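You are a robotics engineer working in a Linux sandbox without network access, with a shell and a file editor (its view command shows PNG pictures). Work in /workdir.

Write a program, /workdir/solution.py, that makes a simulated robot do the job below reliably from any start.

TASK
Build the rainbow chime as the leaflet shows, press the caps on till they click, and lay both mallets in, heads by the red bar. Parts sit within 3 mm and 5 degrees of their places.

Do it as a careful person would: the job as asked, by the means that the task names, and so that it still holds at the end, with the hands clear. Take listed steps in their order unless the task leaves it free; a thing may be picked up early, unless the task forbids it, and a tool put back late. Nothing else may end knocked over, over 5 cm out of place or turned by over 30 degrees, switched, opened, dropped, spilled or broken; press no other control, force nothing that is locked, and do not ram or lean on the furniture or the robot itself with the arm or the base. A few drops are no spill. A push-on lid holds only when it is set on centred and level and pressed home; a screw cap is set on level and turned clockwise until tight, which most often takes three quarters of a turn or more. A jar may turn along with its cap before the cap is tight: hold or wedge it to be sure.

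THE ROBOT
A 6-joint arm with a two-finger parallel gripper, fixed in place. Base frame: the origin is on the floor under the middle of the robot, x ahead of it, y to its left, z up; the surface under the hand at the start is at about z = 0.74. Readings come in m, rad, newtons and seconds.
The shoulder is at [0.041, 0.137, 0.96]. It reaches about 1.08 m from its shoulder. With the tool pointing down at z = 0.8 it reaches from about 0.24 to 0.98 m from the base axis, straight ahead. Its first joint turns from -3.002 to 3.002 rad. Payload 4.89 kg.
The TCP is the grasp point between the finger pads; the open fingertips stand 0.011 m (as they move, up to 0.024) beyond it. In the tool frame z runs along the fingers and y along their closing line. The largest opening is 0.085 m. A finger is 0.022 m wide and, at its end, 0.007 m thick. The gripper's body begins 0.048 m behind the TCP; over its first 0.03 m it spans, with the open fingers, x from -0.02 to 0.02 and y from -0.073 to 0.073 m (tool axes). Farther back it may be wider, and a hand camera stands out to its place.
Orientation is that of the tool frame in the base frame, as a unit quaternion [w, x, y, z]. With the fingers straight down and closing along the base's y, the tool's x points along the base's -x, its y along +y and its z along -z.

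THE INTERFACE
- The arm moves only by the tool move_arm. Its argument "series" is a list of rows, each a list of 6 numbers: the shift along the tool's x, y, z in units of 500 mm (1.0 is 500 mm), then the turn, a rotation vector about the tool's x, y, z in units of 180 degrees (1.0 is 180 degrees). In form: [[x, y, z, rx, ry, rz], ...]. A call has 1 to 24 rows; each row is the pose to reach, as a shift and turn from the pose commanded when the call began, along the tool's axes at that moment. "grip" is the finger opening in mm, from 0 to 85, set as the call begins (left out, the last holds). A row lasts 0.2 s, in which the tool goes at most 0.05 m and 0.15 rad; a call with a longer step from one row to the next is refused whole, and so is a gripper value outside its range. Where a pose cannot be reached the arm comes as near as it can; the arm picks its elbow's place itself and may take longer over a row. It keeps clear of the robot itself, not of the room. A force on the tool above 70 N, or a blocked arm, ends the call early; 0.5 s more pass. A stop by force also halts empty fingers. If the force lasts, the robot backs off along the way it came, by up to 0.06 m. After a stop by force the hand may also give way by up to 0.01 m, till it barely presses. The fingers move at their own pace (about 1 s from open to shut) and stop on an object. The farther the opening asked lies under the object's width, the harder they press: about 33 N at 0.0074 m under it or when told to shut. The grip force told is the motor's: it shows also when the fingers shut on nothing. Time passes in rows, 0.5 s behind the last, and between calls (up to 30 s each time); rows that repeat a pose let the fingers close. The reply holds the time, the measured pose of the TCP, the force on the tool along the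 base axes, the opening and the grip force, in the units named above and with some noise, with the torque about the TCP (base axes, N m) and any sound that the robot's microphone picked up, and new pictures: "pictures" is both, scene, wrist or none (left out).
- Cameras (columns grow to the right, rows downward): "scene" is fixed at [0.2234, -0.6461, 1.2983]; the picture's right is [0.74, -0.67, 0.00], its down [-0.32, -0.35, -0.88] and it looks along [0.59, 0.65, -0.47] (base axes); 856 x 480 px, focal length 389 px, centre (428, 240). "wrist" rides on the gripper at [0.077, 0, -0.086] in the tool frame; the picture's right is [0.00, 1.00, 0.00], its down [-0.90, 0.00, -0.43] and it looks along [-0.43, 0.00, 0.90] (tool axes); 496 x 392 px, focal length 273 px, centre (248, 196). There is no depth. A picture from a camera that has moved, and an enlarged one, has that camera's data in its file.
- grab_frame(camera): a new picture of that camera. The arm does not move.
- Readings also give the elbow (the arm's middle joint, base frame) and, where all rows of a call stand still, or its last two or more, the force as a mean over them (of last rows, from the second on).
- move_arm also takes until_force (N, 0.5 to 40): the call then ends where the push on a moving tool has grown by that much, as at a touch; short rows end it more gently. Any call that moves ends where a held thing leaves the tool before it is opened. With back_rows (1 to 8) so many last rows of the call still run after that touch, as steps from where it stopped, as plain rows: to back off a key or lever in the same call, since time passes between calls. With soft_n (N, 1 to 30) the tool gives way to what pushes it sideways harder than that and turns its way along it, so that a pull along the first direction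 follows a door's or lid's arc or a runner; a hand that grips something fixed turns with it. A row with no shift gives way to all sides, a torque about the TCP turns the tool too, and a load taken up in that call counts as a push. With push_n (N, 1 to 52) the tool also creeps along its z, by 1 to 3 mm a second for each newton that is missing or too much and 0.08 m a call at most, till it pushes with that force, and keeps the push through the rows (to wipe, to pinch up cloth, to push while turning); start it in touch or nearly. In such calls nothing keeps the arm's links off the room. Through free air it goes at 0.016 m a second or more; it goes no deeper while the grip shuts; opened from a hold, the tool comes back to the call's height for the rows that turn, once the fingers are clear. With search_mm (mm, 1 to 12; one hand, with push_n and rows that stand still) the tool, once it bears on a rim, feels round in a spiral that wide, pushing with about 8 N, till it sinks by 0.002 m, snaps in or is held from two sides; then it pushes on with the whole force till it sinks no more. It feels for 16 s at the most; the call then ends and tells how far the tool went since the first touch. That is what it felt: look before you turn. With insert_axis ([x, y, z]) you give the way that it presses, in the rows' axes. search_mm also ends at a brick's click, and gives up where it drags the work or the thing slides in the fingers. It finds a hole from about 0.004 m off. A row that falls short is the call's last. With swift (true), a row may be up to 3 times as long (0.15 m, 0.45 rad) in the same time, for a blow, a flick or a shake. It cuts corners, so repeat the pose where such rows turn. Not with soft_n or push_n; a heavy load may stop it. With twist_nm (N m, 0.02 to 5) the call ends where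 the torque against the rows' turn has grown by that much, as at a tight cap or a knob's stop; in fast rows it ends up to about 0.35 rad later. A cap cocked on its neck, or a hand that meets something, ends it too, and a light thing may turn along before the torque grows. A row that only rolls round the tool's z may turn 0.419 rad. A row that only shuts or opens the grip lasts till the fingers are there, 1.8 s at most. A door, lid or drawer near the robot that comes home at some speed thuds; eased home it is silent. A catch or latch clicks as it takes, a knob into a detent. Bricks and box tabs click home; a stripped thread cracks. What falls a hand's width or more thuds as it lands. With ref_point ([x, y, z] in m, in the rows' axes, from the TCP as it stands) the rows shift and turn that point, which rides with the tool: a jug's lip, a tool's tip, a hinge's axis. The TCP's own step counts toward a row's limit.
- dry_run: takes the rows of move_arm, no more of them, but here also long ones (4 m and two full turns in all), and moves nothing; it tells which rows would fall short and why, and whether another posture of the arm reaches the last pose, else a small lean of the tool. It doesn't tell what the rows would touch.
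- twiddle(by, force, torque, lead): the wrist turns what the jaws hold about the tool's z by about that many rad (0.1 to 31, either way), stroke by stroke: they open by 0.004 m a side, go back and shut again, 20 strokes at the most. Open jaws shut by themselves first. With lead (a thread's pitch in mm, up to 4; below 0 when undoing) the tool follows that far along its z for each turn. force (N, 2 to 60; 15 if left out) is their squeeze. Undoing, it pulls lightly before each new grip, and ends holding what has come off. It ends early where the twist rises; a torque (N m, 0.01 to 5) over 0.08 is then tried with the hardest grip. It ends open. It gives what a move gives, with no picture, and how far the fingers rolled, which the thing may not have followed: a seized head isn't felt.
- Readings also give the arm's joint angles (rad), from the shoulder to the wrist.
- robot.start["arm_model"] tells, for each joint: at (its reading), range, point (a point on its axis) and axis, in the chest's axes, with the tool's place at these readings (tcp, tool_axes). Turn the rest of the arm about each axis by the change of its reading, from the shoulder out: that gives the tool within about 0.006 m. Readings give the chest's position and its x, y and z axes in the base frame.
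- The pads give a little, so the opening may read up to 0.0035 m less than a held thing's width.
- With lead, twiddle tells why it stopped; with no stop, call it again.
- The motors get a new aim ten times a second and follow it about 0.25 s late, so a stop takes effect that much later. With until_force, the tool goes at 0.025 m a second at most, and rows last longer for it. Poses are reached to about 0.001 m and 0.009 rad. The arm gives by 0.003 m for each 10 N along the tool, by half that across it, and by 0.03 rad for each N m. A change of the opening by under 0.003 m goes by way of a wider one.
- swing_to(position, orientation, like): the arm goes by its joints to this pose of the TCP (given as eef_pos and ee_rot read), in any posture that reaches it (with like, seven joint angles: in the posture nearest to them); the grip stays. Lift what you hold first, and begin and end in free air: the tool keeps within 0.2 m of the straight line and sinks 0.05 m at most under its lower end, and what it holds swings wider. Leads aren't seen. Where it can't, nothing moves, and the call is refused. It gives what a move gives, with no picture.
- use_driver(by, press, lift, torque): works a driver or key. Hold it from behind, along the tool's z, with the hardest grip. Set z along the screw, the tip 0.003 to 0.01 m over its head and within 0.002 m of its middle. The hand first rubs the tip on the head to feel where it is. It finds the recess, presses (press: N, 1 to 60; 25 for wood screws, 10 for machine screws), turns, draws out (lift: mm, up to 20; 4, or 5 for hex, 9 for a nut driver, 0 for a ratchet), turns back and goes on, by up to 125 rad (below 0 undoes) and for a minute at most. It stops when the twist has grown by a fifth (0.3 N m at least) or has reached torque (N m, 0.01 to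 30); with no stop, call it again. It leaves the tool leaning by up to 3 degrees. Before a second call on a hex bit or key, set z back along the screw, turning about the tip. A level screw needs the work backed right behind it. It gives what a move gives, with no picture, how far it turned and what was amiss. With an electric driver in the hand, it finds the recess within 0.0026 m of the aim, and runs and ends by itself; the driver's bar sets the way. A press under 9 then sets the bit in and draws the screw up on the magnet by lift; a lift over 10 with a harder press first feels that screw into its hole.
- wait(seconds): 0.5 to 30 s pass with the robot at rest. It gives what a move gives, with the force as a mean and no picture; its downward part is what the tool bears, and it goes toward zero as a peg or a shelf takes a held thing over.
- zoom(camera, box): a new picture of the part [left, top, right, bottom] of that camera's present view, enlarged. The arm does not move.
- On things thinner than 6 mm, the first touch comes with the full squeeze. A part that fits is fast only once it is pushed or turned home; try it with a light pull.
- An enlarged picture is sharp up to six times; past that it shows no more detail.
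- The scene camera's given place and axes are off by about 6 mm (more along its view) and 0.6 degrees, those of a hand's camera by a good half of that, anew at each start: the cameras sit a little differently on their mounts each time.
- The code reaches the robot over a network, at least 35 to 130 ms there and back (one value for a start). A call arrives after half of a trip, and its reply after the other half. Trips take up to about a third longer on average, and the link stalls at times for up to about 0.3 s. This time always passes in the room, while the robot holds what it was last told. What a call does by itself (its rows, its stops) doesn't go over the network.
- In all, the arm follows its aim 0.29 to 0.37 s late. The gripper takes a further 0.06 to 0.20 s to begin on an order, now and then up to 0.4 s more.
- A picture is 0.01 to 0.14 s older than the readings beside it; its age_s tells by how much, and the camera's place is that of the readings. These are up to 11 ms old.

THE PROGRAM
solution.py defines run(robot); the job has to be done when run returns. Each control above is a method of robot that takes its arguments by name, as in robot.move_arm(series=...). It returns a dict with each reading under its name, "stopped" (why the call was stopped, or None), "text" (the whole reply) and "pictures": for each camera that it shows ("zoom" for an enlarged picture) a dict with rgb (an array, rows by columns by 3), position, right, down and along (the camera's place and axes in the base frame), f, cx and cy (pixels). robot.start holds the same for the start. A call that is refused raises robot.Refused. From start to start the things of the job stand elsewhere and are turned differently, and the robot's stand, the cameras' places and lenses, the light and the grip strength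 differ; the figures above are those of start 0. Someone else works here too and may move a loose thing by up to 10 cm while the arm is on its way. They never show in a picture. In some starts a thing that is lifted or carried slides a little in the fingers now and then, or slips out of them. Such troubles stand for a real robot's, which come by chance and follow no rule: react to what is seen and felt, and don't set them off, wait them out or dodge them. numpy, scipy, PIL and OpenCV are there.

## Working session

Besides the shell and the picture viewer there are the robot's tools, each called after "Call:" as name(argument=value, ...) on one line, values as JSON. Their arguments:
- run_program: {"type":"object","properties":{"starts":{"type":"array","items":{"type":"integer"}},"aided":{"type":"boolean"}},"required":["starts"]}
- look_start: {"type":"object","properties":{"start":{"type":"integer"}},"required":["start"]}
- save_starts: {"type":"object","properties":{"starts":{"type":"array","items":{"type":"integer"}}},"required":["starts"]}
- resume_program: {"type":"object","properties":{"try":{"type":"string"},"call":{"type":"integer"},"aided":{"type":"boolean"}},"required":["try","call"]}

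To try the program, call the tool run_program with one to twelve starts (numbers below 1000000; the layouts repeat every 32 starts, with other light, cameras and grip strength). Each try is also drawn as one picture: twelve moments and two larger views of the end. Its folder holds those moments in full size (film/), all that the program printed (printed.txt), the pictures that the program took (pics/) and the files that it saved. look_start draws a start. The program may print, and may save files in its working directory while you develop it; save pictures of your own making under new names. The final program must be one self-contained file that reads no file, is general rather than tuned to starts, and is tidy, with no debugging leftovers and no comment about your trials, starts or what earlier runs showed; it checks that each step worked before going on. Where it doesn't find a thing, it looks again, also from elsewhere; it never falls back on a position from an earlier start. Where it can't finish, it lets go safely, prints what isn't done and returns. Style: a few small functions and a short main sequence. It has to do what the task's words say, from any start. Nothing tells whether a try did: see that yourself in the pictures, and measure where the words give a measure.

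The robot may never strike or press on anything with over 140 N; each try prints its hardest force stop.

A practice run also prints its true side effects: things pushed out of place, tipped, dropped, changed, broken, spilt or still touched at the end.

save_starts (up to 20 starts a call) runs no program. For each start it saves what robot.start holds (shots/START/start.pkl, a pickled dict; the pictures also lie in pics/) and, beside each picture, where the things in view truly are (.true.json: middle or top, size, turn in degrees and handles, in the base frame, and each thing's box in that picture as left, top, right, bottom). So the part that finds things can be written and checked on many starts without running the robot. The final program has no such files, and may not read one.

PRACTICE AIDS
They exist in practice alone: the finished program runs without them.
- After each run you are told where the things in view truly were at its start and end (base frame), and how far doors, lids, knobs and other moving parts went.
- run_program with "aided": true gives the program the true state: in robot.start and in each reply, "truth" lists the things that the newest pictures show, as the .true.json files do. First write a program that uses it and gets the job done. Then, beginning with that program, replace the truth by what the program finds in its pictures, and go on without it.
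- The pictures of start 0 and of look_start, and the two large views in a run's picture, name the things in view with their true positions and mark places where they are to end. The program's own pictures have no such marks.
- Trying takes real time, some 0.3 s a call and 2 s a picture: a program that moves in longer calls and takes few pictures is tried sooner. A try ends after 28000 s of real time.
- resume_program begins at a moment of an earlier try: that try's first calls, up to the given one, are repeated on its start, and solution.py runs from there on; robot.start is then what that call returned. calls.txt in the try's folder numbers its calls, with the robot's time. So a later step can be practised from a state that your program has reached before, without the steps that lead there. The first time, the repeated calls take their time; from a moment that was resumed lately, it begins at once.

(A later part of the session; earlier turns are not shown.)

View /workdir/tmp/m.png

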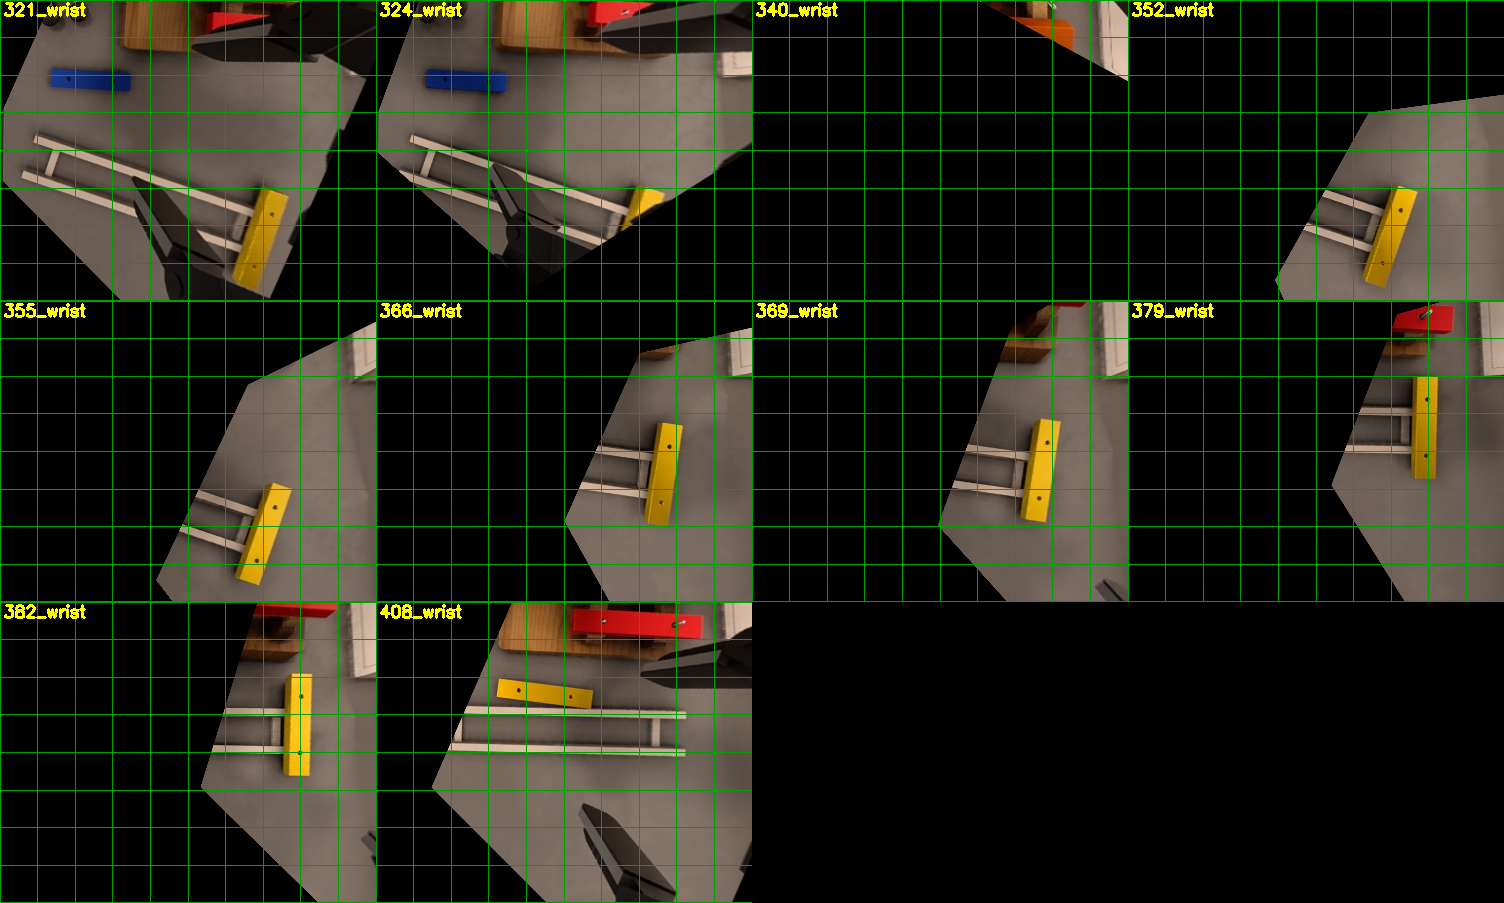

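```bash
cd /workdir; cat src/e_plan.py src/f_bench.py
```

```text
# ---------------------------------------------------------------- choosing grasps

def either_way(*sizes):
    return [0] + [sign * size for size in sizes for sign in (1, -1)]


LEANS = either_way(6, 12, 18, 24, 30, 35, 40, 45, 55)
ROLLS = either_way(4, 8, 12, 16, 20, 25)
STANCES = [DOWN @ spin(X, roll) @ spin(Y, lean) for lean in LEANS for roll in either_way(20, 35)]
PLAY = 11               # how much wider than a part the fingers open to take it
BACK = pose(-Z * 35)    # from the grip back to where the hand looks at the part


def cloud(shape, frame, pitch=5):
    """Points spread over the shape's upper faces."""
    def steps(values):
        return np.linspace(values.min(), values.max(), int(np.ptp(values) / pitch) + 2)
    return apply(frame, np.vstack([box(steps(s[:, 0]), steps(s[:, 1]), [s[:, 2].max()]) for s in shape.solids]))


def clearances(tool, solids, points):
    """How far the box round each of these solids of the tool frame keeps from the points."""
    local = apply(inv(tool), points[norm(points - tool[:3, 3], axis=1) < 330]).T.copy()
    for solid in solids:
        yield np.maximum(solid.min(0)[:, None] - local, local - solid.max(0)[:, None]).max(0).min(initial=99)


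@dataclass
class Grasp:
    shape: Shape
    hold: np.ndarray    # the part's pose in the tool frame
    jaw: np.ndarray     # the closing line in the part's frame
    width: float
    cost: float

    @property
    def load(self):
        return self.shape.at(self.hold)

    @property
    def is_blind(self):
        """Whether the camera sees neither end of the part well: a mallet's handle reaches out of the picture."""
        return self.shape is MALLET and self.hold[0, 0] > 0

    def hand(self, play):
        return fingers(self.width)[::5] + fingers(self.width + play) + BODY


def grasps(shape, frame, chance):
    """All the ways to hold the part as it lies, the plainest first; chance shuffles the order somewhat."""
    variants = list(itertools.product(LEANS, [0] if shape is CAP else ROLLS, (0, 1, 2.5, 4, 6), either_way(.5, 1)))
    ways = []
    for jaw in np.vstack([shape.jaws, -np.array(shape.jaws)]):
        closing, level = frame[:3, :3] @ jaw, np.eye(4)
        if abs(closing[2]) > .55:
            continue
        along = unit(np.cross(Z, closing))
        level[:3, :3] = np.c_[along, closing, np.cross(along, closing)]
        width = np.ptp((shape.solids[0] if shape is MALLET else shape.corners) @ jaw)
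        clumsy = 6 * (width > 40) + abs(jaw[2]) * (2 + 25 * norm(jaw[:2])) + chance * RANDOM.random()
        for lean, roll, less, shift in variants:
            cost = (lean / 18) ** 2 + (roll / (15 if shape is MALLET else 7)) ** 2 + less ** 2 / 8 + 7 * abs(shift)
            ways.append((cost + clumsy + chance * RANDOM.random(), jaw, level, width, lean, roll, less, shift))
    for cost, jaw, level, width, lean, roll, less, shift in sorted(ways, key=lambda way: way[0]):
        slope, is_long = np.sin(lean * DEG), shape.size[0] * (1 - abs(jaw[0])) > 40
        across = np.clip(np.clip(-16 * slope, -8, 8) + 8 * shift * (not is_long), -8, 8)
        depth = shape.dip - less - 11 * abs(slope) - across * slope
        if depth - abs(np.sin(roll * DEG)) * width / 2 > -1:
            middle = apply(frame, X * (shape.grip + is_long * shift * shape.size[0] / 4))
            pinch = np.array([across + depth * slope, 0, fingertip(width) - depth * np.cos(lean * DEG)])
            tool = pose(middle) @ level @ spin(X, roll) @ spin(Y, lean) @ pose(-pinch)
            yield Grasp(shape, inv(tool) @ frame, jaw, width, cost)


def awkwardness(tool):
    stretch, _, _, roll = posture(tool)
    return (roll / 2) ** 2 + 8 * (1 + tool[2, 2]) + max(stretch - 795, 0) / 10


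def stance(grasp):
    """The tool pose that best sets the held part down upright, or at least on its side, at the origin: (cost, pose)."""
    ups = np.array([tool[2, :3] for tool in STANCES]).T
    part, hand = [(np.vstack(solids) @ ups).min(0) for solids in (grasp.load, grasp.hand(2 * PLAY))]
    floor = np.minimum(part, hand - 1)
    balance = np.arctan2(*grasp.shape.size[1:]) / DEG
    tilts = np.arccos(np.clip(grasp.hold[:3, 2] @ ups, -1, 1)) / DEG
    costs = np.interp(tilts, (balance - 30, balance - 14, balance, 110, 135), (0, 6, 40, 42, 80))
    costs += (part - floor) ** 2 / 2 + 16 * (1 + ups[2]) + 10 * ups[1] ** 2
    tool = STANCES[costs.argmin()]
    return costs.min(), pose(np.r_[-(tool @ grasp.hold)[:2, 3], -floor[costs.argmin()]]) @ tool


# ---------------------------------------------------------------- the bench: what is where

SURVEY = [(520, -32, 0), (520, 0, 0), (520, 32, 0), (700, 26, 0), (700, 0, 0), (700, -28, 0), (800, -33, 20),
          (800, -16, 20), (800, 14, 20), (800, 30, 20)]     # the hand's distance, heading and outward lean
SIGHTS = [(0, 0, 0), (0, 22, 0), (-55, 10, -14), (-100, 0, 12), (-40, -8, 14),
          (40, -8, -14), (100, 0, -12), (55, 10, 14)]       # the hand's yaw, lean and sideways lean
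AHEAD = pose((780, 0, TABLE))
FLOORS = (0, 18, 32, 48)                                    # heights of table, base, rails and bars


class Unfinished(Exception):
    pass


class Bench:
    """Knows the base, the leaflet and the parts built in so far, and takes the hand round them.

    site is the middle of the place of work, with x leading across the table away from the robot.
    """

    def __init__(self, arm):
        self.arm, self.grasp, self.site, self.base, self.leaflet = arm, None, AHEAD, None, np.zeros((0, 3))
        self.views, self.leads, self.done, self.bumps = [], defaultdict(list), [], []

    @property
    def table(self):
        return TABLE if self.base is None else self.base[2, 3] - BASE.stand

    @property
    def centre(self):
        """The point of the table under the middle of the base."""
        return apply(self.base, -40 * Y - BASE.stand * Z)

    @property
    def load(self):
        return self.grasp.load if self.arm.holding else []

    def screens(self, height):
        """The solids of the chime and of the held part that reach above this height."""
        solids = [solid for place in FIXTURES + self.done for solid in place.shape.at(self.base @ place.frame)]
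        solids += [apply(self.arm.tool, solid) for solid in self.load]
        return [solid for solid in solids if solid[:, 2].max() > height + 3]

    def screens_of(self, shape, frame):
        return self.screens(frame[2, 3] + shape.size[2] / 2)

    def is_on_rest(self, shape, frame):
        return 5 < lowest(frame, shape.solids) - self.table < 15

    def obstacles(self):
        chime = [cloud(place.shape, self.base @ place.frame) for place in FIXTURES + self.done]
        return np.vstack([self.leaflet] + chime)

    def is_free(self, tool, hand, obstacles, margin):
        return (reachable(tool) and lowest(tool, hand) > self.table + .5 + margin
                and all(room > margin for room in clearances(tool, hand, obstacles)))

    def travel(self, tool, opening=85):
        """Go to above the pose, over the things on the table and round the leaflet. An empty hand opens."""
        arm, hand = self.arm, fingers(self.arm.opening) + BODY + self.load
        ends = [drawn_in(raised(end, max(self.table + 78 - lowest(end, hand), 0))) for end in (arm.aim, tool)]
        room = min([30] + [min(clearances(end, hand, self.leaflet)) - 3 for end in ends])
        shares = np.linspace(0, 1, 9)
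        for bulge in range(0, 300, 30):
            way = [drawn_in(pose(-self.site[:3, 0] * bulge * min(1, 4 * share, 4 - 4 * share)) @ step)
                   for share, step in zip(shares, between(*ends, shares))]
            if min(min(clearances(step, hand, self.leaflet)) for step in way) > room:
                break
        if ends[0][2, 3] > arm.aim[2, 3] + 5 and not arm.move(ends[0]):
            return False
        return arm.move(*(way if bulge else ends)[1:], **({} if arm.holding else {"grip": float(opening)}))

    def outlook(self, point, distance, sights):
        """Go to the first of the sights that shows the point from this far, in reach and clear of the leaflet."""
        for yaw, lean, side in sights:
            tool = spin(Z, bearing(point) + yaw) @ DOWN @ spin(Y, -lean) @ spin(X, side)
            tool[:3, 3] = point - tool[:3, :3] @ (np.array([77, 0, -86]) + distance * np.array([-.24, 0, .97]))
            if reachable(tool) and min(clearances(tool, fingers(85) + BODY + self.load, self.leaflet)) > 25:
                return self.travel(tool)

    def look(self, point, distance, sides=(0,)):
        self.outlook(point, distance, itertools.product((0, 25, -25, 60, -60), (0, 10, 20, 30, 40), sides))
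        return self.arm.picture()

    def survey(self):
        self.views = []
        for distance, heading, lean in SURVEY:
            self.travel(spin(Z, bearing(self.site[:, 3]) + heading) @ pose((distance, 0, 1060)) @ DOWN @ spin(Y, -lean))
            self.views.append(self.arm.picture())


# ---------------------------------------------------------------- getting the bearings

def find_cast(bench):
    """The camera's colour cast, from the grey table and the white paper that fill most of the place of work."""
    grid, cast = floor_grid(bench.site[:3, 3], 250, 10), bench.arm.cast
    pixels = np.vstack([sample(view.rgb * (view.hidden() == 0)[..., None], view.project(grid)).reshape(-1, 3)
                        for view in bench.views])
    cast[:] = 1
    for tolerance in (.35, .25, .15, .1, .1):
        grey = nearly_grey(pixels / cast, tolerance)
        cast *= np.median(grey / grey.mean(1, keepdims=True), axis=0)
    note("cast", cast)  #D


def fit_base(bench, view, spread, tries):
    return fit(BASE, view, bench.base, spread, tries, bench.screens(bench.base[2, 3] + 7), enough=.6)


def find_base(bench, views, centre, radius):
    """Spot the base in the views and measure it from nearer. Once known, it keeps its height and rough heading."""
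    known, floor = bench.base, np.r_[centre[:2], bench.table + BASE.stand]
    spread, sure = ((8, 8, 6, .5, .5, 3), .55) if known is None else ((8, 8, .1, .02, .02, 3), .45)
    for _, guess in spot(BASE, views, floor, radius)[:3]:
        view, fits = bench.look(apply(guess, -40 * Y), 340), []
        for frame in guess, guess @ pose(-80 * Y, Z * np.pi):
            if known is None or frame[:3, 0] @ known[:3, 0] > 0:
                bench.base = frame
                fits.append(fit_base(bench, view, spread, 40))
        frame, support = best_of(fits)
        note("base", show(frame), [round(f[1], 2) for f in fits])  #D
        bench.base = frame if support > sure else known
        if support > sure:
            return True
    return False


def follow_base(bench):
    """Measure the base anew from above, and look for it if it was moved."""
    frame, support = fit_base(bench, bench.look(bench.centre, 340), (1.5, 1.5, .1, .02, .02, .4), 12)
    note("overview", gap(bench.base, frame) / np.repeat([1, DEG], 3), round(support, 2))  #D
    if support > .55:
        bench.base = frame
    elif not find_base(bench, [bench.look(bench.centre, 420)], bench.centre, 160):
        bench.survey()
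        if not find_base(bench, bench.views, bench.site[:3, 3], 350):
            raise Unfinished("the base is lost from sight")


def find_site(bench):
    """The place of work lies round the base and is square with it."""
    sides = [pose(bench.centre) @ spin(Z, bearing(bench.base[:, 0]) + turn) for turn in range(0, 360, 90)]
    bench.site = max(sides, key=lambda side: side[:3, 0] @ bench.centre)


def find_leaflet(bench):
    """The leaflet stands behind the base; unless it is seen, it is taken to stand right against it."""
    depth = apply(inv(bench.site) @ bench.base, BASE.corners)[:, 0].max()
    behind = bench.site @ pose((depth + 35) * X) @ spin(Z, -90)
    seen = [frame for _, frame in spot(LEAFLET_FOOT, bench.views, behind[:3, 3], 100)]
    foot = next((frame for frame in seen if abs(frame[:3, 0] @ behind[:3, 0]) > .85), behind)
    foot = foot @ spin(Z, 180 * (foot[:3, 1] @ behind[:3, 1] < 0))
    bench.leaflet = cloud(LEAFLET, foot @ pose(-15 * Y, X * 70 * DEG), 15)
    note("leaflet", len(seen), show(foot), show(inv(behind) @ foot))  #D


def calibrate(bench):
    """Find the camera's true mount from views of the base at many angles. False if they do not agree."""
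    seen = []
    for yaw, lean, side in SIGHTS:
        nearest = [(yaw * share, lean + more, side) for share in (1, .6) for more in (0, 15, 30)]
        if bench.outlook(apply(bench.base, -25 * Y), 240, nearest):
            view = bench.arm.picture()
            frame, support = fit_base(bench, view, (5, 5, 4, .7, .7, 1), 40)
            note("calib", yaw, show(frame), round(support, 2))  #D
            if support > .45:
                seen.append(match(BASE, frame, view, view.hidden(bench.screens(bench.base[2, 3] + 7)), 2))
    if len(seen) < 5:
        return False
    level = pose(bench.base[:3, 3]) @ spin(Z, bearing(bench.base[:, 0]))
    step, spread = np.zeros(12), np.array([9, 9, 9, 1e-3, 1e-3, .03] + [9] * 3 + [.02] * 3)
    for slack in (20, 5, 1, .4, .4):
        step = solve(seen, lambda s: nudged(level, s[:6]), step, spread, slack)
    miss = np.median(abs(misses(seen, nudged(level, step[:6]), step[6:])))
    note("mount", step[6:9], step[9:] * 1e3, "base", show(nudged(level, step[:6])), "median px", round(miss, 3))  #D
    if miss < .3:
        bench.base = nudged(level, step[:6])
        bench.arm.mount[:] = bench.arm.mount @ pose(step[6:9], step[9:])
    return miss < .3


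def get_bearings(bench):
    """Look for the base, ahead and then to either side, survey the table round it and calibrate the camera."""
    headings = itertools.cycle((0, -55, 55))
    heading = next(headings)
    for _ in range(7):
        bench.base, bench.site = None, spin(Z, heading) @ AHEAD
        bench.survey()
        find_cast(bench)
        if not find_base(bench, bench.views, bench.site[:3, 3], 350):
            heading = next(headings)
        elif abs(bearing(bench.centre) - heading) > 15:
            heading = bearing(bench.centre)
        else:
            find_site(bench)
            find_leaflet(bench)
            if calibrate(bench):
                find_site(bench)
                return find_leaflet(bench)
    raise Unfinished("the base was not found")


# ---------------------------------------------------------------- finding a loose part

def is_buried(shape, frame, obstacles):
    """Whether a good part of the shape's footprint lies under the obstacles."""
    points = apply(inv(frame), obstacles)
    over = (abs(points[:, :2]) < shape.size[:2] / 2).all(1) & (points[:, 2] > 0)
    return over.sum() * 5 ** 2 > .3 * shape.size[:2].prod()


def candidates(bench, shape, views, centre, radius, floors=FLOORS):
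    """Rough poses, best first, of the parts of this shape that are neither built in nor noted for later."""
    built = [bench.base @ place.frame for place in bench.done if place.shape is shape]
    screens, obstacles = [solid for frame in built for solid in shape.at(frame)], bench.obstacles()
    found = [(score + .1 * (floor == shape.stand), frame) for floor in {shape.stand, *floors}
             for score, frame in spot(shape, views, np.r_[centre[:2], bench.table + floor], radius, screens)]
    found = [(score, frame) for score, frame in sorted(found, key=lambda item: -item[0])
             if is_apart(frame[:3, 3], bench.leads[shape]) and not is_buried(shape, frame, obstacles)]
    note("spot", shape.name, [(round(s, 2), *f[:3, 3].round()) for s, f in found[:8]])  #D
    return [frame for _, frame in found]


def is_apart(point, others):
    return all(norm((point - other)[:2]) > 18 for other in others)


def is_loose(bench, shape, frame):
    """Whether a loose part can lie so: not in the table, not in the base and not at a filled place."""
    in_base = (abs(apply(inv(bench.base), frame[:3, 3]) - (0, -40, -15)) < (*BASE.size[:2] / 2 + 1, 15)).all()
    return (lowest(frame, shape.solids) > bench.table - 4.5 and not in_base
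            and not any(is_at(shape, frame, bench.base @ place.frame, 6) for place in bench.done))


def inspect(bench, shape, point, sides):
    """Look at the point from two sides. Gives the pose of the loose part there, a wide view and near ones, or None."""
    wides, nears = [], []
    for side in sides:
        wides.append(bench.look(point, max(220, 1.45 * shape.size[0]), (side, -side)))
        guesses = candidates(bench, shape, wides, point, 40)
        guesses.sort(key=lambda frame: norm((frame[:3, 3] - point)[:2]) > 25)
        if not guesses:
            return None
        point = guesses[0][:3, 3]
        nears.append(bench.arm.picture(apply(guesses[0], shape.corners * 1.15)))
    frame, support = recognise(shape, nears, guesses[:3], partial(bench.screens_of, shape))
    if shape is not CAP:
        support *= min(colour_share(shape, frame, view) for view in wides)
    note("inspect", shape.name, show(frame), round(support, 2))  #D
    if support > shape.sure and is_loose(bench, shape, frame):
        return frame, wides[0], nears


def surveyed(bench, shape, width=540):
    """Points, best first, at which the last survey seems to show loose parts, up to this far to either side."""
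    points = [frame[:3, 3] for frame in candidates(bench, shape, bench.views, bench.site[:3, 3], width, ())]
    return [point for point in points if (abs(apply(inv(bench.site), point)[:2]) < (420, width)).all()]


def leads(bench, shape):
    """Points where a loose part may lie: those of the last survey, then the base and those of new surveys."""
    noted, tried = bench.leads[shape], []
    left = sum(place.shape is shape and place not in bench.done for step in STEPS for place in step)
    for spare in (0, 2, 6):
        if spare:
            yield bench.centre
            bench.survey()
        if not noted:
            found = surveyed(bench, shape, 540 + 20 * spare)
            found = [point for point in found if is_apart(point, tried)][:left + spare]
            noted += found if spare else sorted(found, key=norm)
        while noted:
            tried.append(noted.pop(0))
            yield tried[-1]


def find(bench, shape, points):
    """What inspect gives for the first loose part of this shape at or round one of the points; or None."""
    noted = bench.leads[shape]
    for point in points:
        found, tried = inspect(bench, shape, point, (0, 22)), []
        for frame in [] if found else candidates(bench, shape, [bench.look(point, 400)], point, 170):
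            if not found and len(tried) < 3 and is_apart(frame[:3, 3], tried):
                tried.append(frame[:3, 3])
                found = inspect(bench, shape, tried[-1], (8, -18))
        if found:
            noted[:] = [lead for lead in noted if is_apart(lead, [found[0][:3, 3]])]
            return found


def fallen_cap(bench, lost):
    """The point between the rails, in the base's frame, where a cap shows or over which one was lost; or None."""
    grid = box(range(-140, 141, 2), range(-20, 21, 2), [8]).reshape(-1, 21, 3)
    screens = bench.screens(bench.base[2, 3] + 17)
    views = [bench.look(bench.base[:3, 3], 260, [side]) for side in (-25, 0, 25)]
    maps = [from_above([view], [likeness(view, SHADED_WHITE)], apply(bench.base, grid), screens) for view in views]
    white = cv2.blur(np.max(maps, axis=0), (5, 5))
    note("channel", round(white.max(), 2), grid.reshape(-1, 3)[white.argmax()])  #D
    if white.max() > .3:
        return grid.reshape(-1, 3)[white.argmax()]
    along, across, _ = apply(inv(bench.base), lost)
    return np.array([along, 0, 8]) if abs(along) < 150 and abs(across) < 45 else None


def is_at(shape, frame, goal, tolerance):
    """Whether the part is within so many mm, and twice as many degrees, of the goal."""
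    gaps = [gap(goal @ turn, frame) * (1, 1, 1, 1, 1, shape is not CAP) for turn in shape.turns]
    return any(norm(miss[:3]) < tolerance and norm(miss[3:]) < 2 * tolerance * DEG for miss in gaps)


def is_seated(bench, place):
    """Whether the part is seen at its place, from where the hand is or else from nearer."""
    shape, goal, fits = place.shape, bench.base @ place.frame, []
    for nearer in (False, True):
        if nearer:
            bench.look(goal[:3, 3], max(220, shape.size[0]))
        view = bench.arm.picture(apply(goal, shape.corners))
        fits.append(best_twin(shape, [view], fit(shape, view, goal, (1.5, 1.5, .5, 1, 1, 1), 10, enough=.55)))
        frame, support = fits[-1]
        note("seated", gap(goal, frame) / np.repeat([1, DEG], 3), round(support, 2), shape.name)  #D
        if support > .5 and is_at(shape, frame, goal, 2.5):
            return True
    frame, support = best_of(fits)
    return support > .36 and is_at(shape, frame, goal, 2.5)
```

```bash
cd /workdir/dev; cat build.py tail.py hook_far.py; ls; ls ../runs | tail -32 | tr '\n' ' '; grep -l "drag" ../runs/*/printed.txt; python - <<'E'
import cv2,glob,numpy as np
ims=[]
for d in sorted(glob.glob('/workdir/runs/03[67]_*')):
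    fs=sorted(glob.glob(d+'/film/*.png')); a,b=cv2.imread(fs[0]),cv2.imread(fs[-1])
    o=np.dstack([cv2.cvtColor(a,6)]*2+[cv2.cvtColor(b,6)]); ims.append(o); 
    cv2.putText(o,d[-2:],(3,25),0,.9,(0,255,255),2)
print(ims[0].shape)
ims=[cv2.resize(i,(520,int(520*i.shape[0]/i.shape[1])),interpolation=cv2.INTER_AREA) for i in ims]
while len(ims)%3: ims.append(ims[0]*0)
cv2.imwrite('/workdir/tmp/m.png',np.vstack([np.hstack(ims[i:i+3]) for i in range(0,len(ims),3)]))
E
```

```text
import glob,sys
src=''.join(open(f).read() for f in sorted(glob.glob('/workdir/src/*.py')))
if len(sys.argv)>1 and sys.argv[1]=='final':
    src=''.join(l for l in src.splitlines(True) if not l.rstrip().endswith('#D'))
else:
    src+=open('/workdir/dev/tail.py').read()
    for f in sys.argv[1:]: src+=open(f).read()
open('/workdir/solution.py','w').write(src); compile(src,'solution.py','exec'); print(len(src.splitlines()),'lines')


# ---- development only
import pickle, time, traceback, sys
np.set_printoptions(precision=2, suppress=True, linewidth=250, legacy='1.25')
LOG, NOTES_, FITS, STATE = [], [], [], {'t': 0, 'pics': 0}
def show(T):
    return np.r_[T[:3, 3], Rotation.from_matrix(T[:3, :3]).as_euler('xyz', degrees=True)].round(1)
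def note(*a):
    NOTES_.append(f"{STATE['t']:6.1f} c{len(LOG) - 1} p{STATE['pics'] - 1} " + ' '.join(str(x) for x in a))
_view_init = View.__init__
def _vi(self, *a):
    _view_init(self, *a); self.id = STATE['pics'] - 1
View.__init__ = _vi
_POOL = {}
def _share(screens):
    return [_POOL.setdefault(x.tobytes(), np.float32(x)) for x in screens]
def _keepfit(shape, views, guess, spread, tries, screens, out, by, **k):
    if by not in ('fit_all', '<listcomp>') or 'axes' in k:
        FITS.append(dict(shape=shape.name, views=[v.id for v in views], guess=guess, spread=spread, tries=tries, screens=_share(screens), k=k, out=out,
                         mount=views[0].mount.copy(), by=by))
    return out
_fit, _fit_all = fit, fit_all
def fit(shape, view, guess, spread, tries, screens=(), **k):
    return _keepfit(shape, [view], guess, spread, tries, screens, _fit(shape, view, guess, spread, tries, screens, **k), sys._getframe(1).f_code.co_name, **k)
def fit_all(shape, views, guess, spread, tries, screens=()):
    return _keepfit(shape, views, guess, spread, tries, screens, _fit_all(shape, views, guess, spread, tries, screens), sys._getframe(1).f_code.co_name)
class Spy:
    def __init__(s, robot):
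        s.r, s.start, s.Refused = robot, robot.start, robot.Refused
        s.keep('start', {}, robot.start)
    def keep(s, name, k, r):
        d = {a: b for a, b in r.items() if a not in ('pictures', 'text')}
        d['call'], d['args'] = name, k
        d['pictures'] = {c: {**p, 'rgb': cv2.imencode('.jpg', p['rgb'], [cv2.IMWRITE_JPEG_QUALITY, 96, cv2.IMWRITE_JPEG_SAMPLING_FACTOR, cv2.IMWRITE_JPEG_SAMPLING_FACTOR_444])[1]} for c, p in r.get('pictures', {}).items() if c != 'scene'}
        STATE['pics'] += len(d['pictures']); STATE['t'] = r.get('clock', STATE['t']); LOG.append(d)
        if r.get('stopped') and 'as much as was asked' not in r['stopped']: note('STOP', r['stopped'][:150])
        if r.get('heard') and r['heard'] != 'snap': note('HEARD', r['heard'])
    def __getattr__(s, name):
        def call(**k):
            r = getattr(s.r, name)(**k); s.keep(name, k, r); return r
        return call
_run = run
def run(robot):
    t = time.process_time()
    try: _run(Spy(robot))
    except Exception: note('CRASH', traceback.format_exc()); print(traceback.format_exc()[-600:])
    finally:
        note('end cpu', round(time.process_time() - t))
        pickle.dump((LOG, FITS), open('log.pkl', 'wb')); open('notes.txt', 'w').write('\n'.join(NOTES_) + '\n')
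        print('troubles', sum('TROUBLE' in n for n in NOTES_), 'calls', len(LOG))


# ---- development only: go on from a chime that lacks its yellow bar, without steep grips
def _run(robot):
    global ROLLS, LEANS
    ROLLS, LEANS = either_way(4), either_way(6, 12)
    robot.start = {**robot.wait(seconds=1), "pictures": robot.grab_frame(camera="wrist")["pictures"]}
    bench = Bench(Arm(robot))
    bench.done = STEPS[0] + [p for p in STEPS[1] if 'yellow' not in p.shape.name]
    arm = bench.arm
    arm.move(raised(arm.aim, 80))
    get_bearings(bench)
    build(bench, STEPS[1])
    bench.travel(bench.arm.aim)
base_lib.py
build.py
cal1.py
cal2.py
calls.py
col.py
ed.py
ends.py
ex1.py
ex2.py
ex3.py
ex4.py
ex5.py
far.py
hook_drop.py
hook_edge.py
hook_far.py
hook_gap.py
hook_head.py
hook_near.py
hook_rake.py
hook_small.py
hook_strip.py
mont.py
odd.py
off.py
slips.py
src_v1
t.py
t1.py
t2.py
t3.py
t4.py
t5.py
t6.py
t7.py
t8.py
tail.py
thumbs.py
tol.py
u1.py
u2.py
u3.py
u4.py
u5.py
u6.py
u7.py
v1.py
v2.py
v3.py
v4.py
v5.py
v6.py
w1.py
w10.py
w11.py
w12.py
w13.py
w14.py
w15.py
w16.py
w17.py
w18.py
w19.py
w2.py
w20.py
w21.py
w3.py
w4.py
w5.py
w6.py
w7.py
w8.py
w9.py
028_start109 028_start110 028_start111 028_start130 029_start16 029_start17 029_start18 029_start19 029_start20 029_start21 031_start0 032_start16 032_start17 032_start20 033_start16 034_start45 034_start48 034_start50 035_start20 035_start46 035_start48 035_start49 036_start22 036_start23 036_start24 036_start25 036_start26 037_start27 037_start28 037_start29 037_start30 037_start31 (400, 640, 3)
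```

View /workdir/tmp/m.png

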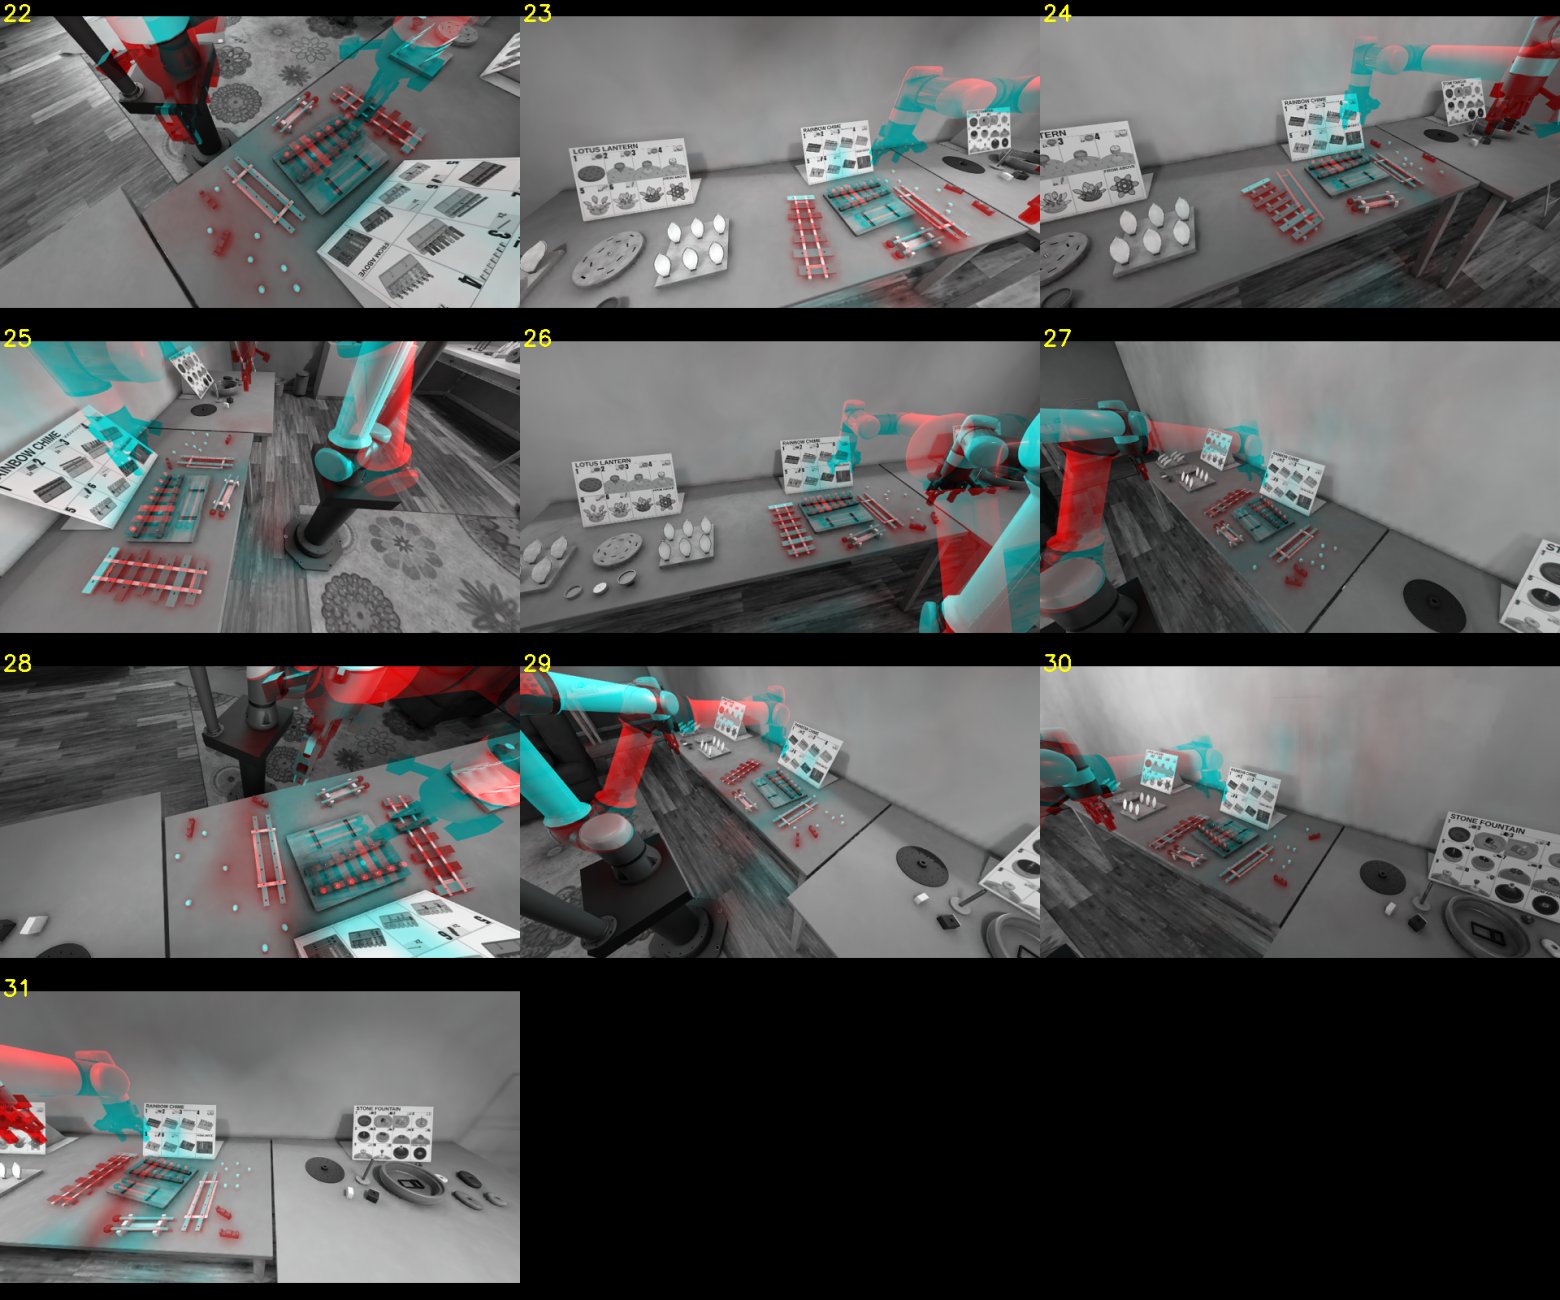

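```bash
cd /workdir; grep -H -E " (drag|dragged|rake) " runs/0[23]*/notes.txt | cut -c1-190 | tail -40; grep -n -B6 -A14 " drag " runs/033_start16/notes.txt | cut -c1-200; cat src/d_arm.py
```

```text
runs/021_start34/notes.txt: 941.1 c674 p217 drag cap [579.4 478.3 779.7   0.   -0.   30. ] [20.  0.  0.]
runs/021_start34/notes.txt: 950.8 c678 p217 dragged [19.24  0.68 -1.17] [-2.4 -0.3  6.6]
runs/021_start34/notes.txt:1191.0 c864 p291 drag mallet [584.3 154.2 798.    0.   -0.    0. ] [-27.77  21.31   0.  ]
runs/021_start34/notes.txt:1202.0 c868 p291 dragged [-26.93  20.61  -3.11] [ 1.6 -1.2  4.4]
runs/021_start34/notes.txt:1269.5 c921 p310 drag mallet [568.6 169.4 797.8   0.   -0.    0. ] [-27.77  21.31   0.  ]
runs/021_start34/notes.txt:1280.4 c925 p310 dragged [-28.12  21.37  -3.25] [ 1.6 -0.7  2.7]
runs/021_start34/notes.txt:1344.9 c977 p329 drag mallet [553.4 182.6 798.2   0.   -0.    0. ] [-27.77  21.31   0.  ]
runs/021_start34/notes.txt:1355.5 c981 p329 dragged [-27.99  19.94  -5.64] [ 0.5 -0.5  1.1]
runs/021_start37/notes.txt:  76.2 c62 p28 drag cork strip [740.3 -71.4 781.2   0.    0.  -15. ] [-99.14  13.05   0.  ]
runs/021_start37/notes.txt:  96.1 c67 p28 dragged [-99.29  13.84  -9.29] [2.5 0.1 3.2]
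runs/021_start37/notes.txt: 347.7 c259 p89 drag yellow bar [892.5 372.6 778.5   0.  -15.   15. ] [35.  0.  0.]
runs/021_start37/notes.txt: 364.9 c269 p93 drag yellow bar [892.6 372.4 778.8   0.  -15.   15. ] [35.  0.  0.]
runs/021_start37/notes.txt: 382.3 c279 p97 drag yellow bar [892.6 372.6 778.3   0.  -15.   15. ] [35.  0.  0.]
runs/021_start37/notes.txt: 397.8 c283 p97 dragged [34.71  1.27  4.74] [-1.9  0.2  5. ]
runs/021_start44/notes.txt:  74.4 c59 p28 drag cork strip [ 787.5 -178.6  772.7   -0.     0.   -30. ] [-60.   0.   0.]
runs/021_start44/notes.txt:  91.1 c63 p28 dragged [-59.18   0.55  -0.99] [ 2.1 -0.4  4.1]
runs/021_start44/notes.txt: 234.8 c173 p66 drag red bar [796.5 257.4 781.6   0.    0.   15. ] [  0. 100.   0.]
runs/021_start44/notes.txt: 259.6 c178 p66 dragged [ -0.57 100.86  -6.12] [ 0.7 -0.8  5.1]
runs/021_start44/notes.txt: 777.8 c556 p183 drag cap [761.3 358.8 779.3   0.    0.   15. ] [20.  0.  0.]
runs/021_start44/notes.txt: 786.8 c560 p183 dragged [18.76 -0.54 -0.59] [-0.4  0.5  3.7]
runs/022_start38/notes.txt: 458.1 c300 p127 drag orange bar [642.5 333.4 782.    0.    0.   15. ] [-13.05 -99.14   0.  ]
runs/022_start38/notes.txt: 486.4 c305 p127 dragged [-13.15 -97.81  -5.57] [0.8 1.8 5. ]
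runs/022_start38/notes.txt: 561.1 c359 p145 drag yellow bar [850.4 379.2 782.1   0.    0.   15. ] [35.  0.  0.]
runs/022_start38/notes.txt: 581.6 c363 p145 dragged [35.12 -0.48 -0.37] [-2.7  0.3  5.8]
runs/022_start71/notes.txt: 323.8 c204 p97 drag cork strip [ 713.2 -158.1  782.6   -0.     0.   -30. ] [18.48 -7.65  0.  ]
runs/022_start71/notes.txt: 341.9 c208 p97 dragged [18.46 -6.5  -0.9 ] [-2.3  0.5  6.1]
runs/022_start71/notes.txt: 349.1 c216 p101 drag cork strip [ 727.4 -164.2  782.3   -0.     0.   -30. ] [ -4.57 -34.7    0.  ]
runs/022_start71/notes.txt: 368.2 c220 p101 dragged [ -4.21 -32.88  -0.55] [0.6 2.9 5.3]
runs/022_start71/notes.txt: 375.4 c228 p105 drag cork strip [ 723.5 -193.   782.7   -0.     0.   -30. ] [ -4.57 -34.7    0.  ]
runs/022_start71/notes.txt: 394.8 c232 p105 dragged [ -3.54 -33.37  -0.97] [-0.2  2.1  5.1]
runs/022_start71/notes.txt: 402.1 c240 p109 drag cork strip [ 721.7 -220.6  782.8   -0.     0.   -30. ] [ 92.39 -38.27   0.  ]
runs/022_start71/notes.txt: 426.1 c245 p109 dragged [ 93.17 -36.92  -1.2 ] [-3.1  1.9  5.6]
runs/022_start71/notes.txt: 433.2 c253 p113 drag cork strip [ 797.5 -251.1  782.8   -0.     0.   -30. ] [ 17.32 -10.     0.  ]
runs/022_start71/notes.txt: 450.4 c257 p113 dragged [18.34 -8.3  -0.95] [-2.2  1.3  6.1]
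runs/026_start73/notes.txt:1266.7 c71 p37 rake 45.0 [ 923.4 -574.2  771.4  -34.6  -11.1   28.7]
runs/026_start73/notes.txt:1306.2 c93 p48 rake 45.0 [ 897.2 -583.1  772.1  -34.7  -11.4   28.9]
runs/027_start107/notes.txt:2281.0 c1840 p1053 drag cap [ 880.6 -249.8  779.6   -0.     0.   -30. ] [19.83  2.61  0.  ]
runs/027_start107/notes.txt:2313.4 c1844 p1053 dragged [17.68  3.43 -0.9 ] [-1.3  1.1  4.2]
runs/033_start16/notes.txt: 492.6 c61 p30 drag yellow bar [966.9 428.3 784.4  -0.  -30.   15. ] [-68.38 -14.95   0.  ]
runs/033_start16/notes.txt: 506.0 c65 p30 dragged [-62.3  -14.64  -0.64] [ 2.6  0.2 12.7]
12- 485.2 c55 p26 spot yellow bar [(0.75, 970.0, 429.0, 753.0), (0.23, 974.0, 497.0, 753.0), (0.22, 986.0, 439.0, 753.0), (0.21, 1022.0, 385.0, 753.0), (0.21, 996.0, 491.0, 753.0), (0.21, 950.0, 377.0
13- 490.3 c57 p27 spot yellow bar [(1.05, 970.0, 431.0, 753.0), (0.94, 966.0, 427.0, 761.0), (0.86, 956.0, 427.0, 775.0), (0.75, 976.0, 433.0, 743.0), (0.71, 946.0, 423.0, 791.0), (0.22, 934.0, 491.0,
14- 492.6 c60 p29 spot yellow bar [(0.96, 970.0, 429.0, 753.0), (0.85, 964.0, 427.0, 761.0), (0.67, 952.0, 425.0, 775.0), (0.63, 978.0, 431.0, 743.0), (0.47, 940.0, 421.0, 791.0), (0.21, 986.0, 439.0,
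15- 492.6 c61 p30 inspect yellow bar [969.1 428.9 753.4   0.7  -0.1 102.3] 0.85
16- 492.6 c61 p30 plan yellow bar True
17- 492.6 c61 p30 plan yellow bar False
18: 492.6 c61 p30 drag yellow bar [966.9 428.3 784.4  -0.  -30.   15. ] [-68.38 -14.95   0.  ]
19- 506.0 c65 p30 dragged [-62.3  -14.64  -0.64] [ 2.6  0.2 12.7]
20- 507.5 c66 p30 TROUBLE yellow bar 0.2 [904.2 413.2 805.8  -0.1 -30.   15.2]
21- 510.1 c69 p31 spot yellow bar [(1.06, 905.0, 418.0, 753.0), (0.94, 901.0, 416.0, 761.0), (0.83, 895.0, 408.0, 775.0), (0.69, 911.0, 418.0, 743.0), (0.66, 889.0, 394.0, 791.0), (0.2, 923.0, 426.0, 
22- 512.1 c72 p33 spot yellow bar [(0.98, 907.0, 416.0, 753.0), (0.91, 901.0, 414.0, 761.0), (0.77, 891.0, 416.0, 775.0), (0.69, 913.0, 416.0, 743.0), (0.62, 881.0, 414.0, 791.0), (0.2, 939.0, 480.0, 
23- 512.1 c73 p34 inspect yellow bar [905.2 415.6 753.5   0.5  -0.  102.3] 0.85
24- 512.1 c73 p34 plan yellow bar True [904.3 413.8 774.   -3.5 -12.  103.1] [0. 1. 0.] 1.9 4.1
25- 517.9 c76 p35 pregrasp [ 0.47  0.4  -0.16] 0.86 [ 0.12  0.31  0.4   0.07  0.15 -0.05] 0.87
26- 529.4 c83 p35 gripped 25.3 44.6 [ 0.52 -0.32  0.38] [ 0.6 -0.5  0.8]
27- 531.1 c85 p36 hold [ 0.32 -0.37 -0.25] [-0.4  -0.08  0.94] [0.86, 0.86] 0.86 25.3
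28- 536.4 c88 p37 base check [ 0.12  0.11 -0.    0.    0.   -0.12] 0.73
29- 537.9 c90 p38 hold [0.22 0.03 0.01] [ 0.04  0.02 -0.15] [0.9, 0.9] 0.9 25.3
30- 542.3 c93 p38 entry [-0.27 -0.16  0.26 -0.13 -0.22  0.32]
31- 548.2 c94 p38 sunk [-0.08 -0.38  0.01] [0.7 0.4 0.7] 
32- 553.4 c98 p39 overview [ 0.11 -0.2  -0.    0.    0.    0.14] 0.85


# ---------------------------------------------------------------- the arm

SHOULDER = np.array([60, 0, 960])
TABLE = 740
DOWN = spin(Y, 180)


def posture(tool):
    """For a tool pose: how far the arm is stretched, the height of its wrist, its heading and its last joint."""
    wrist = tool[:3, 3] - 242 * tool[:3, 2] - SHOULDER
    heading = np.arctan2(wrist[1], wrist[0]) - np.arcsin(min(134 / norm(wrist[:2]), 1))
    across = np.array([-np.sin(heading), np.cos(heading), 0])
    link = unit(np.cross(tool[:3, 2], across))
    knuckle = wrist - 100 * link - 134 * across
    return norm(knuckle), knuckle[2] + SHOULDER[2], heading, np.arctan2(tool[:3, 1] @ link, -tool[:3, 0] @ link)


def reachable(tool):
    stretch, height, _, roll = posture(tool)
    return 330 < stretch < 809 and height > TABLE + 125 and abs(roll) < 165 * DEG


def drawn_in(tool):
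    """The pose, drawn toward the robot as far as the arm's length demands."""
    while posture(tool)[0] > 811:
        tool = pose(2 * unit((SHOULDER - tool[:3, 3]) * (1, 1, 0))) @ tool
    return tool


def between(a, b, shares):
    """Poses on the way from a to b, rolling the way that the last joint can go."""
    def parts(tool):
        axis = np.cross(-Z, tool[:3, 2])
        lean = unit(axis) * np.arctan2(norm(axis), -tool[2, 2])
        level = pose(turn=-lean) @ tool @ DOWN
        yaw, ahead = np.arctan2(level[1, 0], level[0, 0]), posture(tool)[2] - posture(tool)[3]
        return np.r_[tool[:3, 3], lean, ahead + (yaw - ahead + np.pi) % (2 * np.pi) - np.pi]
    mixed = parts(a) + np.outer(shares, parts(b) - parts(a))
    return [pose(row[:3], row[3:6]) @ pose(turn=Z * row[6]) @ DOWN for row in mixed]


def in_steps(poses, stride):
    """The way through the poses, cut into rows of at most stride mm and 0.13 rad."""
    rows = []
    for a, b in zip(poses, poses[1:]):
        rough = between(a, b, np.linspace(0, 1, 5))
        turn = 4 * max(norm(gap(p, q)[3:]) for p, q in zip(rough, rough[1:]))
        count = int(max(norm(gap(a, b)[:3]) / stride, turn / .13) + .999)
        rows += between(a, b, np.arange(1, count + 1) / max(count, 1))
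    return rows or poses[-1:]


class Arm:
    """Drives the robot by poses in the base frame. aim is the commanded pose, tool the measured one."""

    def __init__(self, robot):
        self.robot, self.heard, self.cast = robot, "", np.ones(3, np.float32)
        self.read(robot.start)
        self.aim = self.tool
        picture = robot.start["pictures"]["wrist"]
        turn = pose(turn=camera_turn(picture))
        self.mount = pose(turn[:3, :3].T @ (np.array(picture["position"]) * 1000 - self.tool[:3, 3]))
        self.eye_turn = inv(self.tool) @ pose(self.tool[:3, 3]) @ turn
        self.focal, self.frame = picture["f"], np.array(picture["rgb"].shape[1::-1])

    def read(self, reply):
        turn = Rotation.from_quat(np.roll(reply["ee_rot"], -1)).as_rotvec()
        self.tool = pose(np.array(reply["eef_pos"]) * 1000, turn)
        self.opening, self.squeeze = reply["width"] * 1000, reply["grip_force"]
        self.force = np.array(reply["ft_force"])
        self.heard += str(reply.get("heard", ""))

    @property
    def holding(self):
        return self.squeeze > 5 and self.opening > 2.5

    def follow(self, rows, **options):
        """Run through the poses. Returns False if the robot stopped or lost its load on the way."""
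        loaded = self.holding
        for first in range(0, len(rows), 24):
            chunk = rows[first:first + 24]
            series = [(gap(self.aim, row) / np.repeat([500, np.pi], 3)).tolist() for row in chunk]
            reply = self.robot.move_arm(series=series, **options)
            self.read(reply)
            if reply["stopped"] or norm(gap(self.tool, chunk[-1])[:3]) > 15:
                self.aim = min(in_steps([self.aim] + chunk, .25), key=lambda row: norm(row[:3, 3] - self.tool[:3, 3]))
                if "the measured one" in str(reply["stopped"]) or norm(gap(self.aim, self.tool)[:3]) > 5:
                    self.aim = self.tool
                return False
            self.aim = chunk[-1]
            if loaded and not self.holding:
                return False
        return True

    def move(self, *poses, stride=42, **options):
        rows = [drawn_in(row) for row in in_steps([self.aim, *poses], stride)]
        return self.follow(rows + rows[-1:], **options)

    def creep(self, tool, force, speed):
        """Go straight to the pose at this speed (mm/s), unless the push grows by force (N) first."""
        return self.follow(in_steps([self.aim, tool], speed / 5), until_force=force)

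    def settle(self, tool, arm_length=30):
        """Correct the pose until points up to arm_length from the TCP are where they should be."""
        for _ in range(4):
            miss = gap(self.tool, tool)
            if norm(miss[:3]) + norm(miss[3:]) * arm_length < .9:
                break
            self.aim = nudged(self.aim, gap(self.aim, self.tool) / 2, self.aim[:3, :3])
            self.move(tool, stride=1)

    def feel(self):
        """Feel round for the seat of a part that bears on its rim."""
        downward = (-self.aim[2, :3]).tolist()
        reply = self.robot.move_arm(series=[[0] * 6] * 2, push_n=8, search_mm=3, insert_axis=downward)
        self.read(reply)
        note("search", reply["text"][-300:].replace("\n", " "))  #D
        sunk = pose(self.tool[:3, 3] - self.aim[:3, 3] - self.force * .3) @ self.aim
        self.aim = self.tool if reply["stopped"] else sunk

    def grip(self, opening):
        self.follow([self.aim], grip=float(opening))

    def picture(self, corners=None):
        """A new wrist view, enlarged on these points if they are given and small in the picture."""
        if corners is not None:
            local = apply(inv(self.tool @ self.eye_turn @ self.mount), corners)
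            pixels = local[:, :2] / local[:, 2:] * self.focal + self.frame / 2
            size = self.frame * max(1 / 5, ((np.ptp(pixels, axis=0) + 36) / self.frame).max())
            if size[0] < .7 * self.frame[0]:
                corner = np.clip((pixels.min(0) + pixels.max(0) - size) / 2, 0, self.frame - size)
                reply = self.robot.zoom(camera="wrist", box=[int(edge) for edge in (*corner, *(corner + size))])
                return View(reply["pictures"]["zoom"], self)
        return View(self.robot.grab_frame(camera="wrist")["pictures"]["wrist"], self)
```

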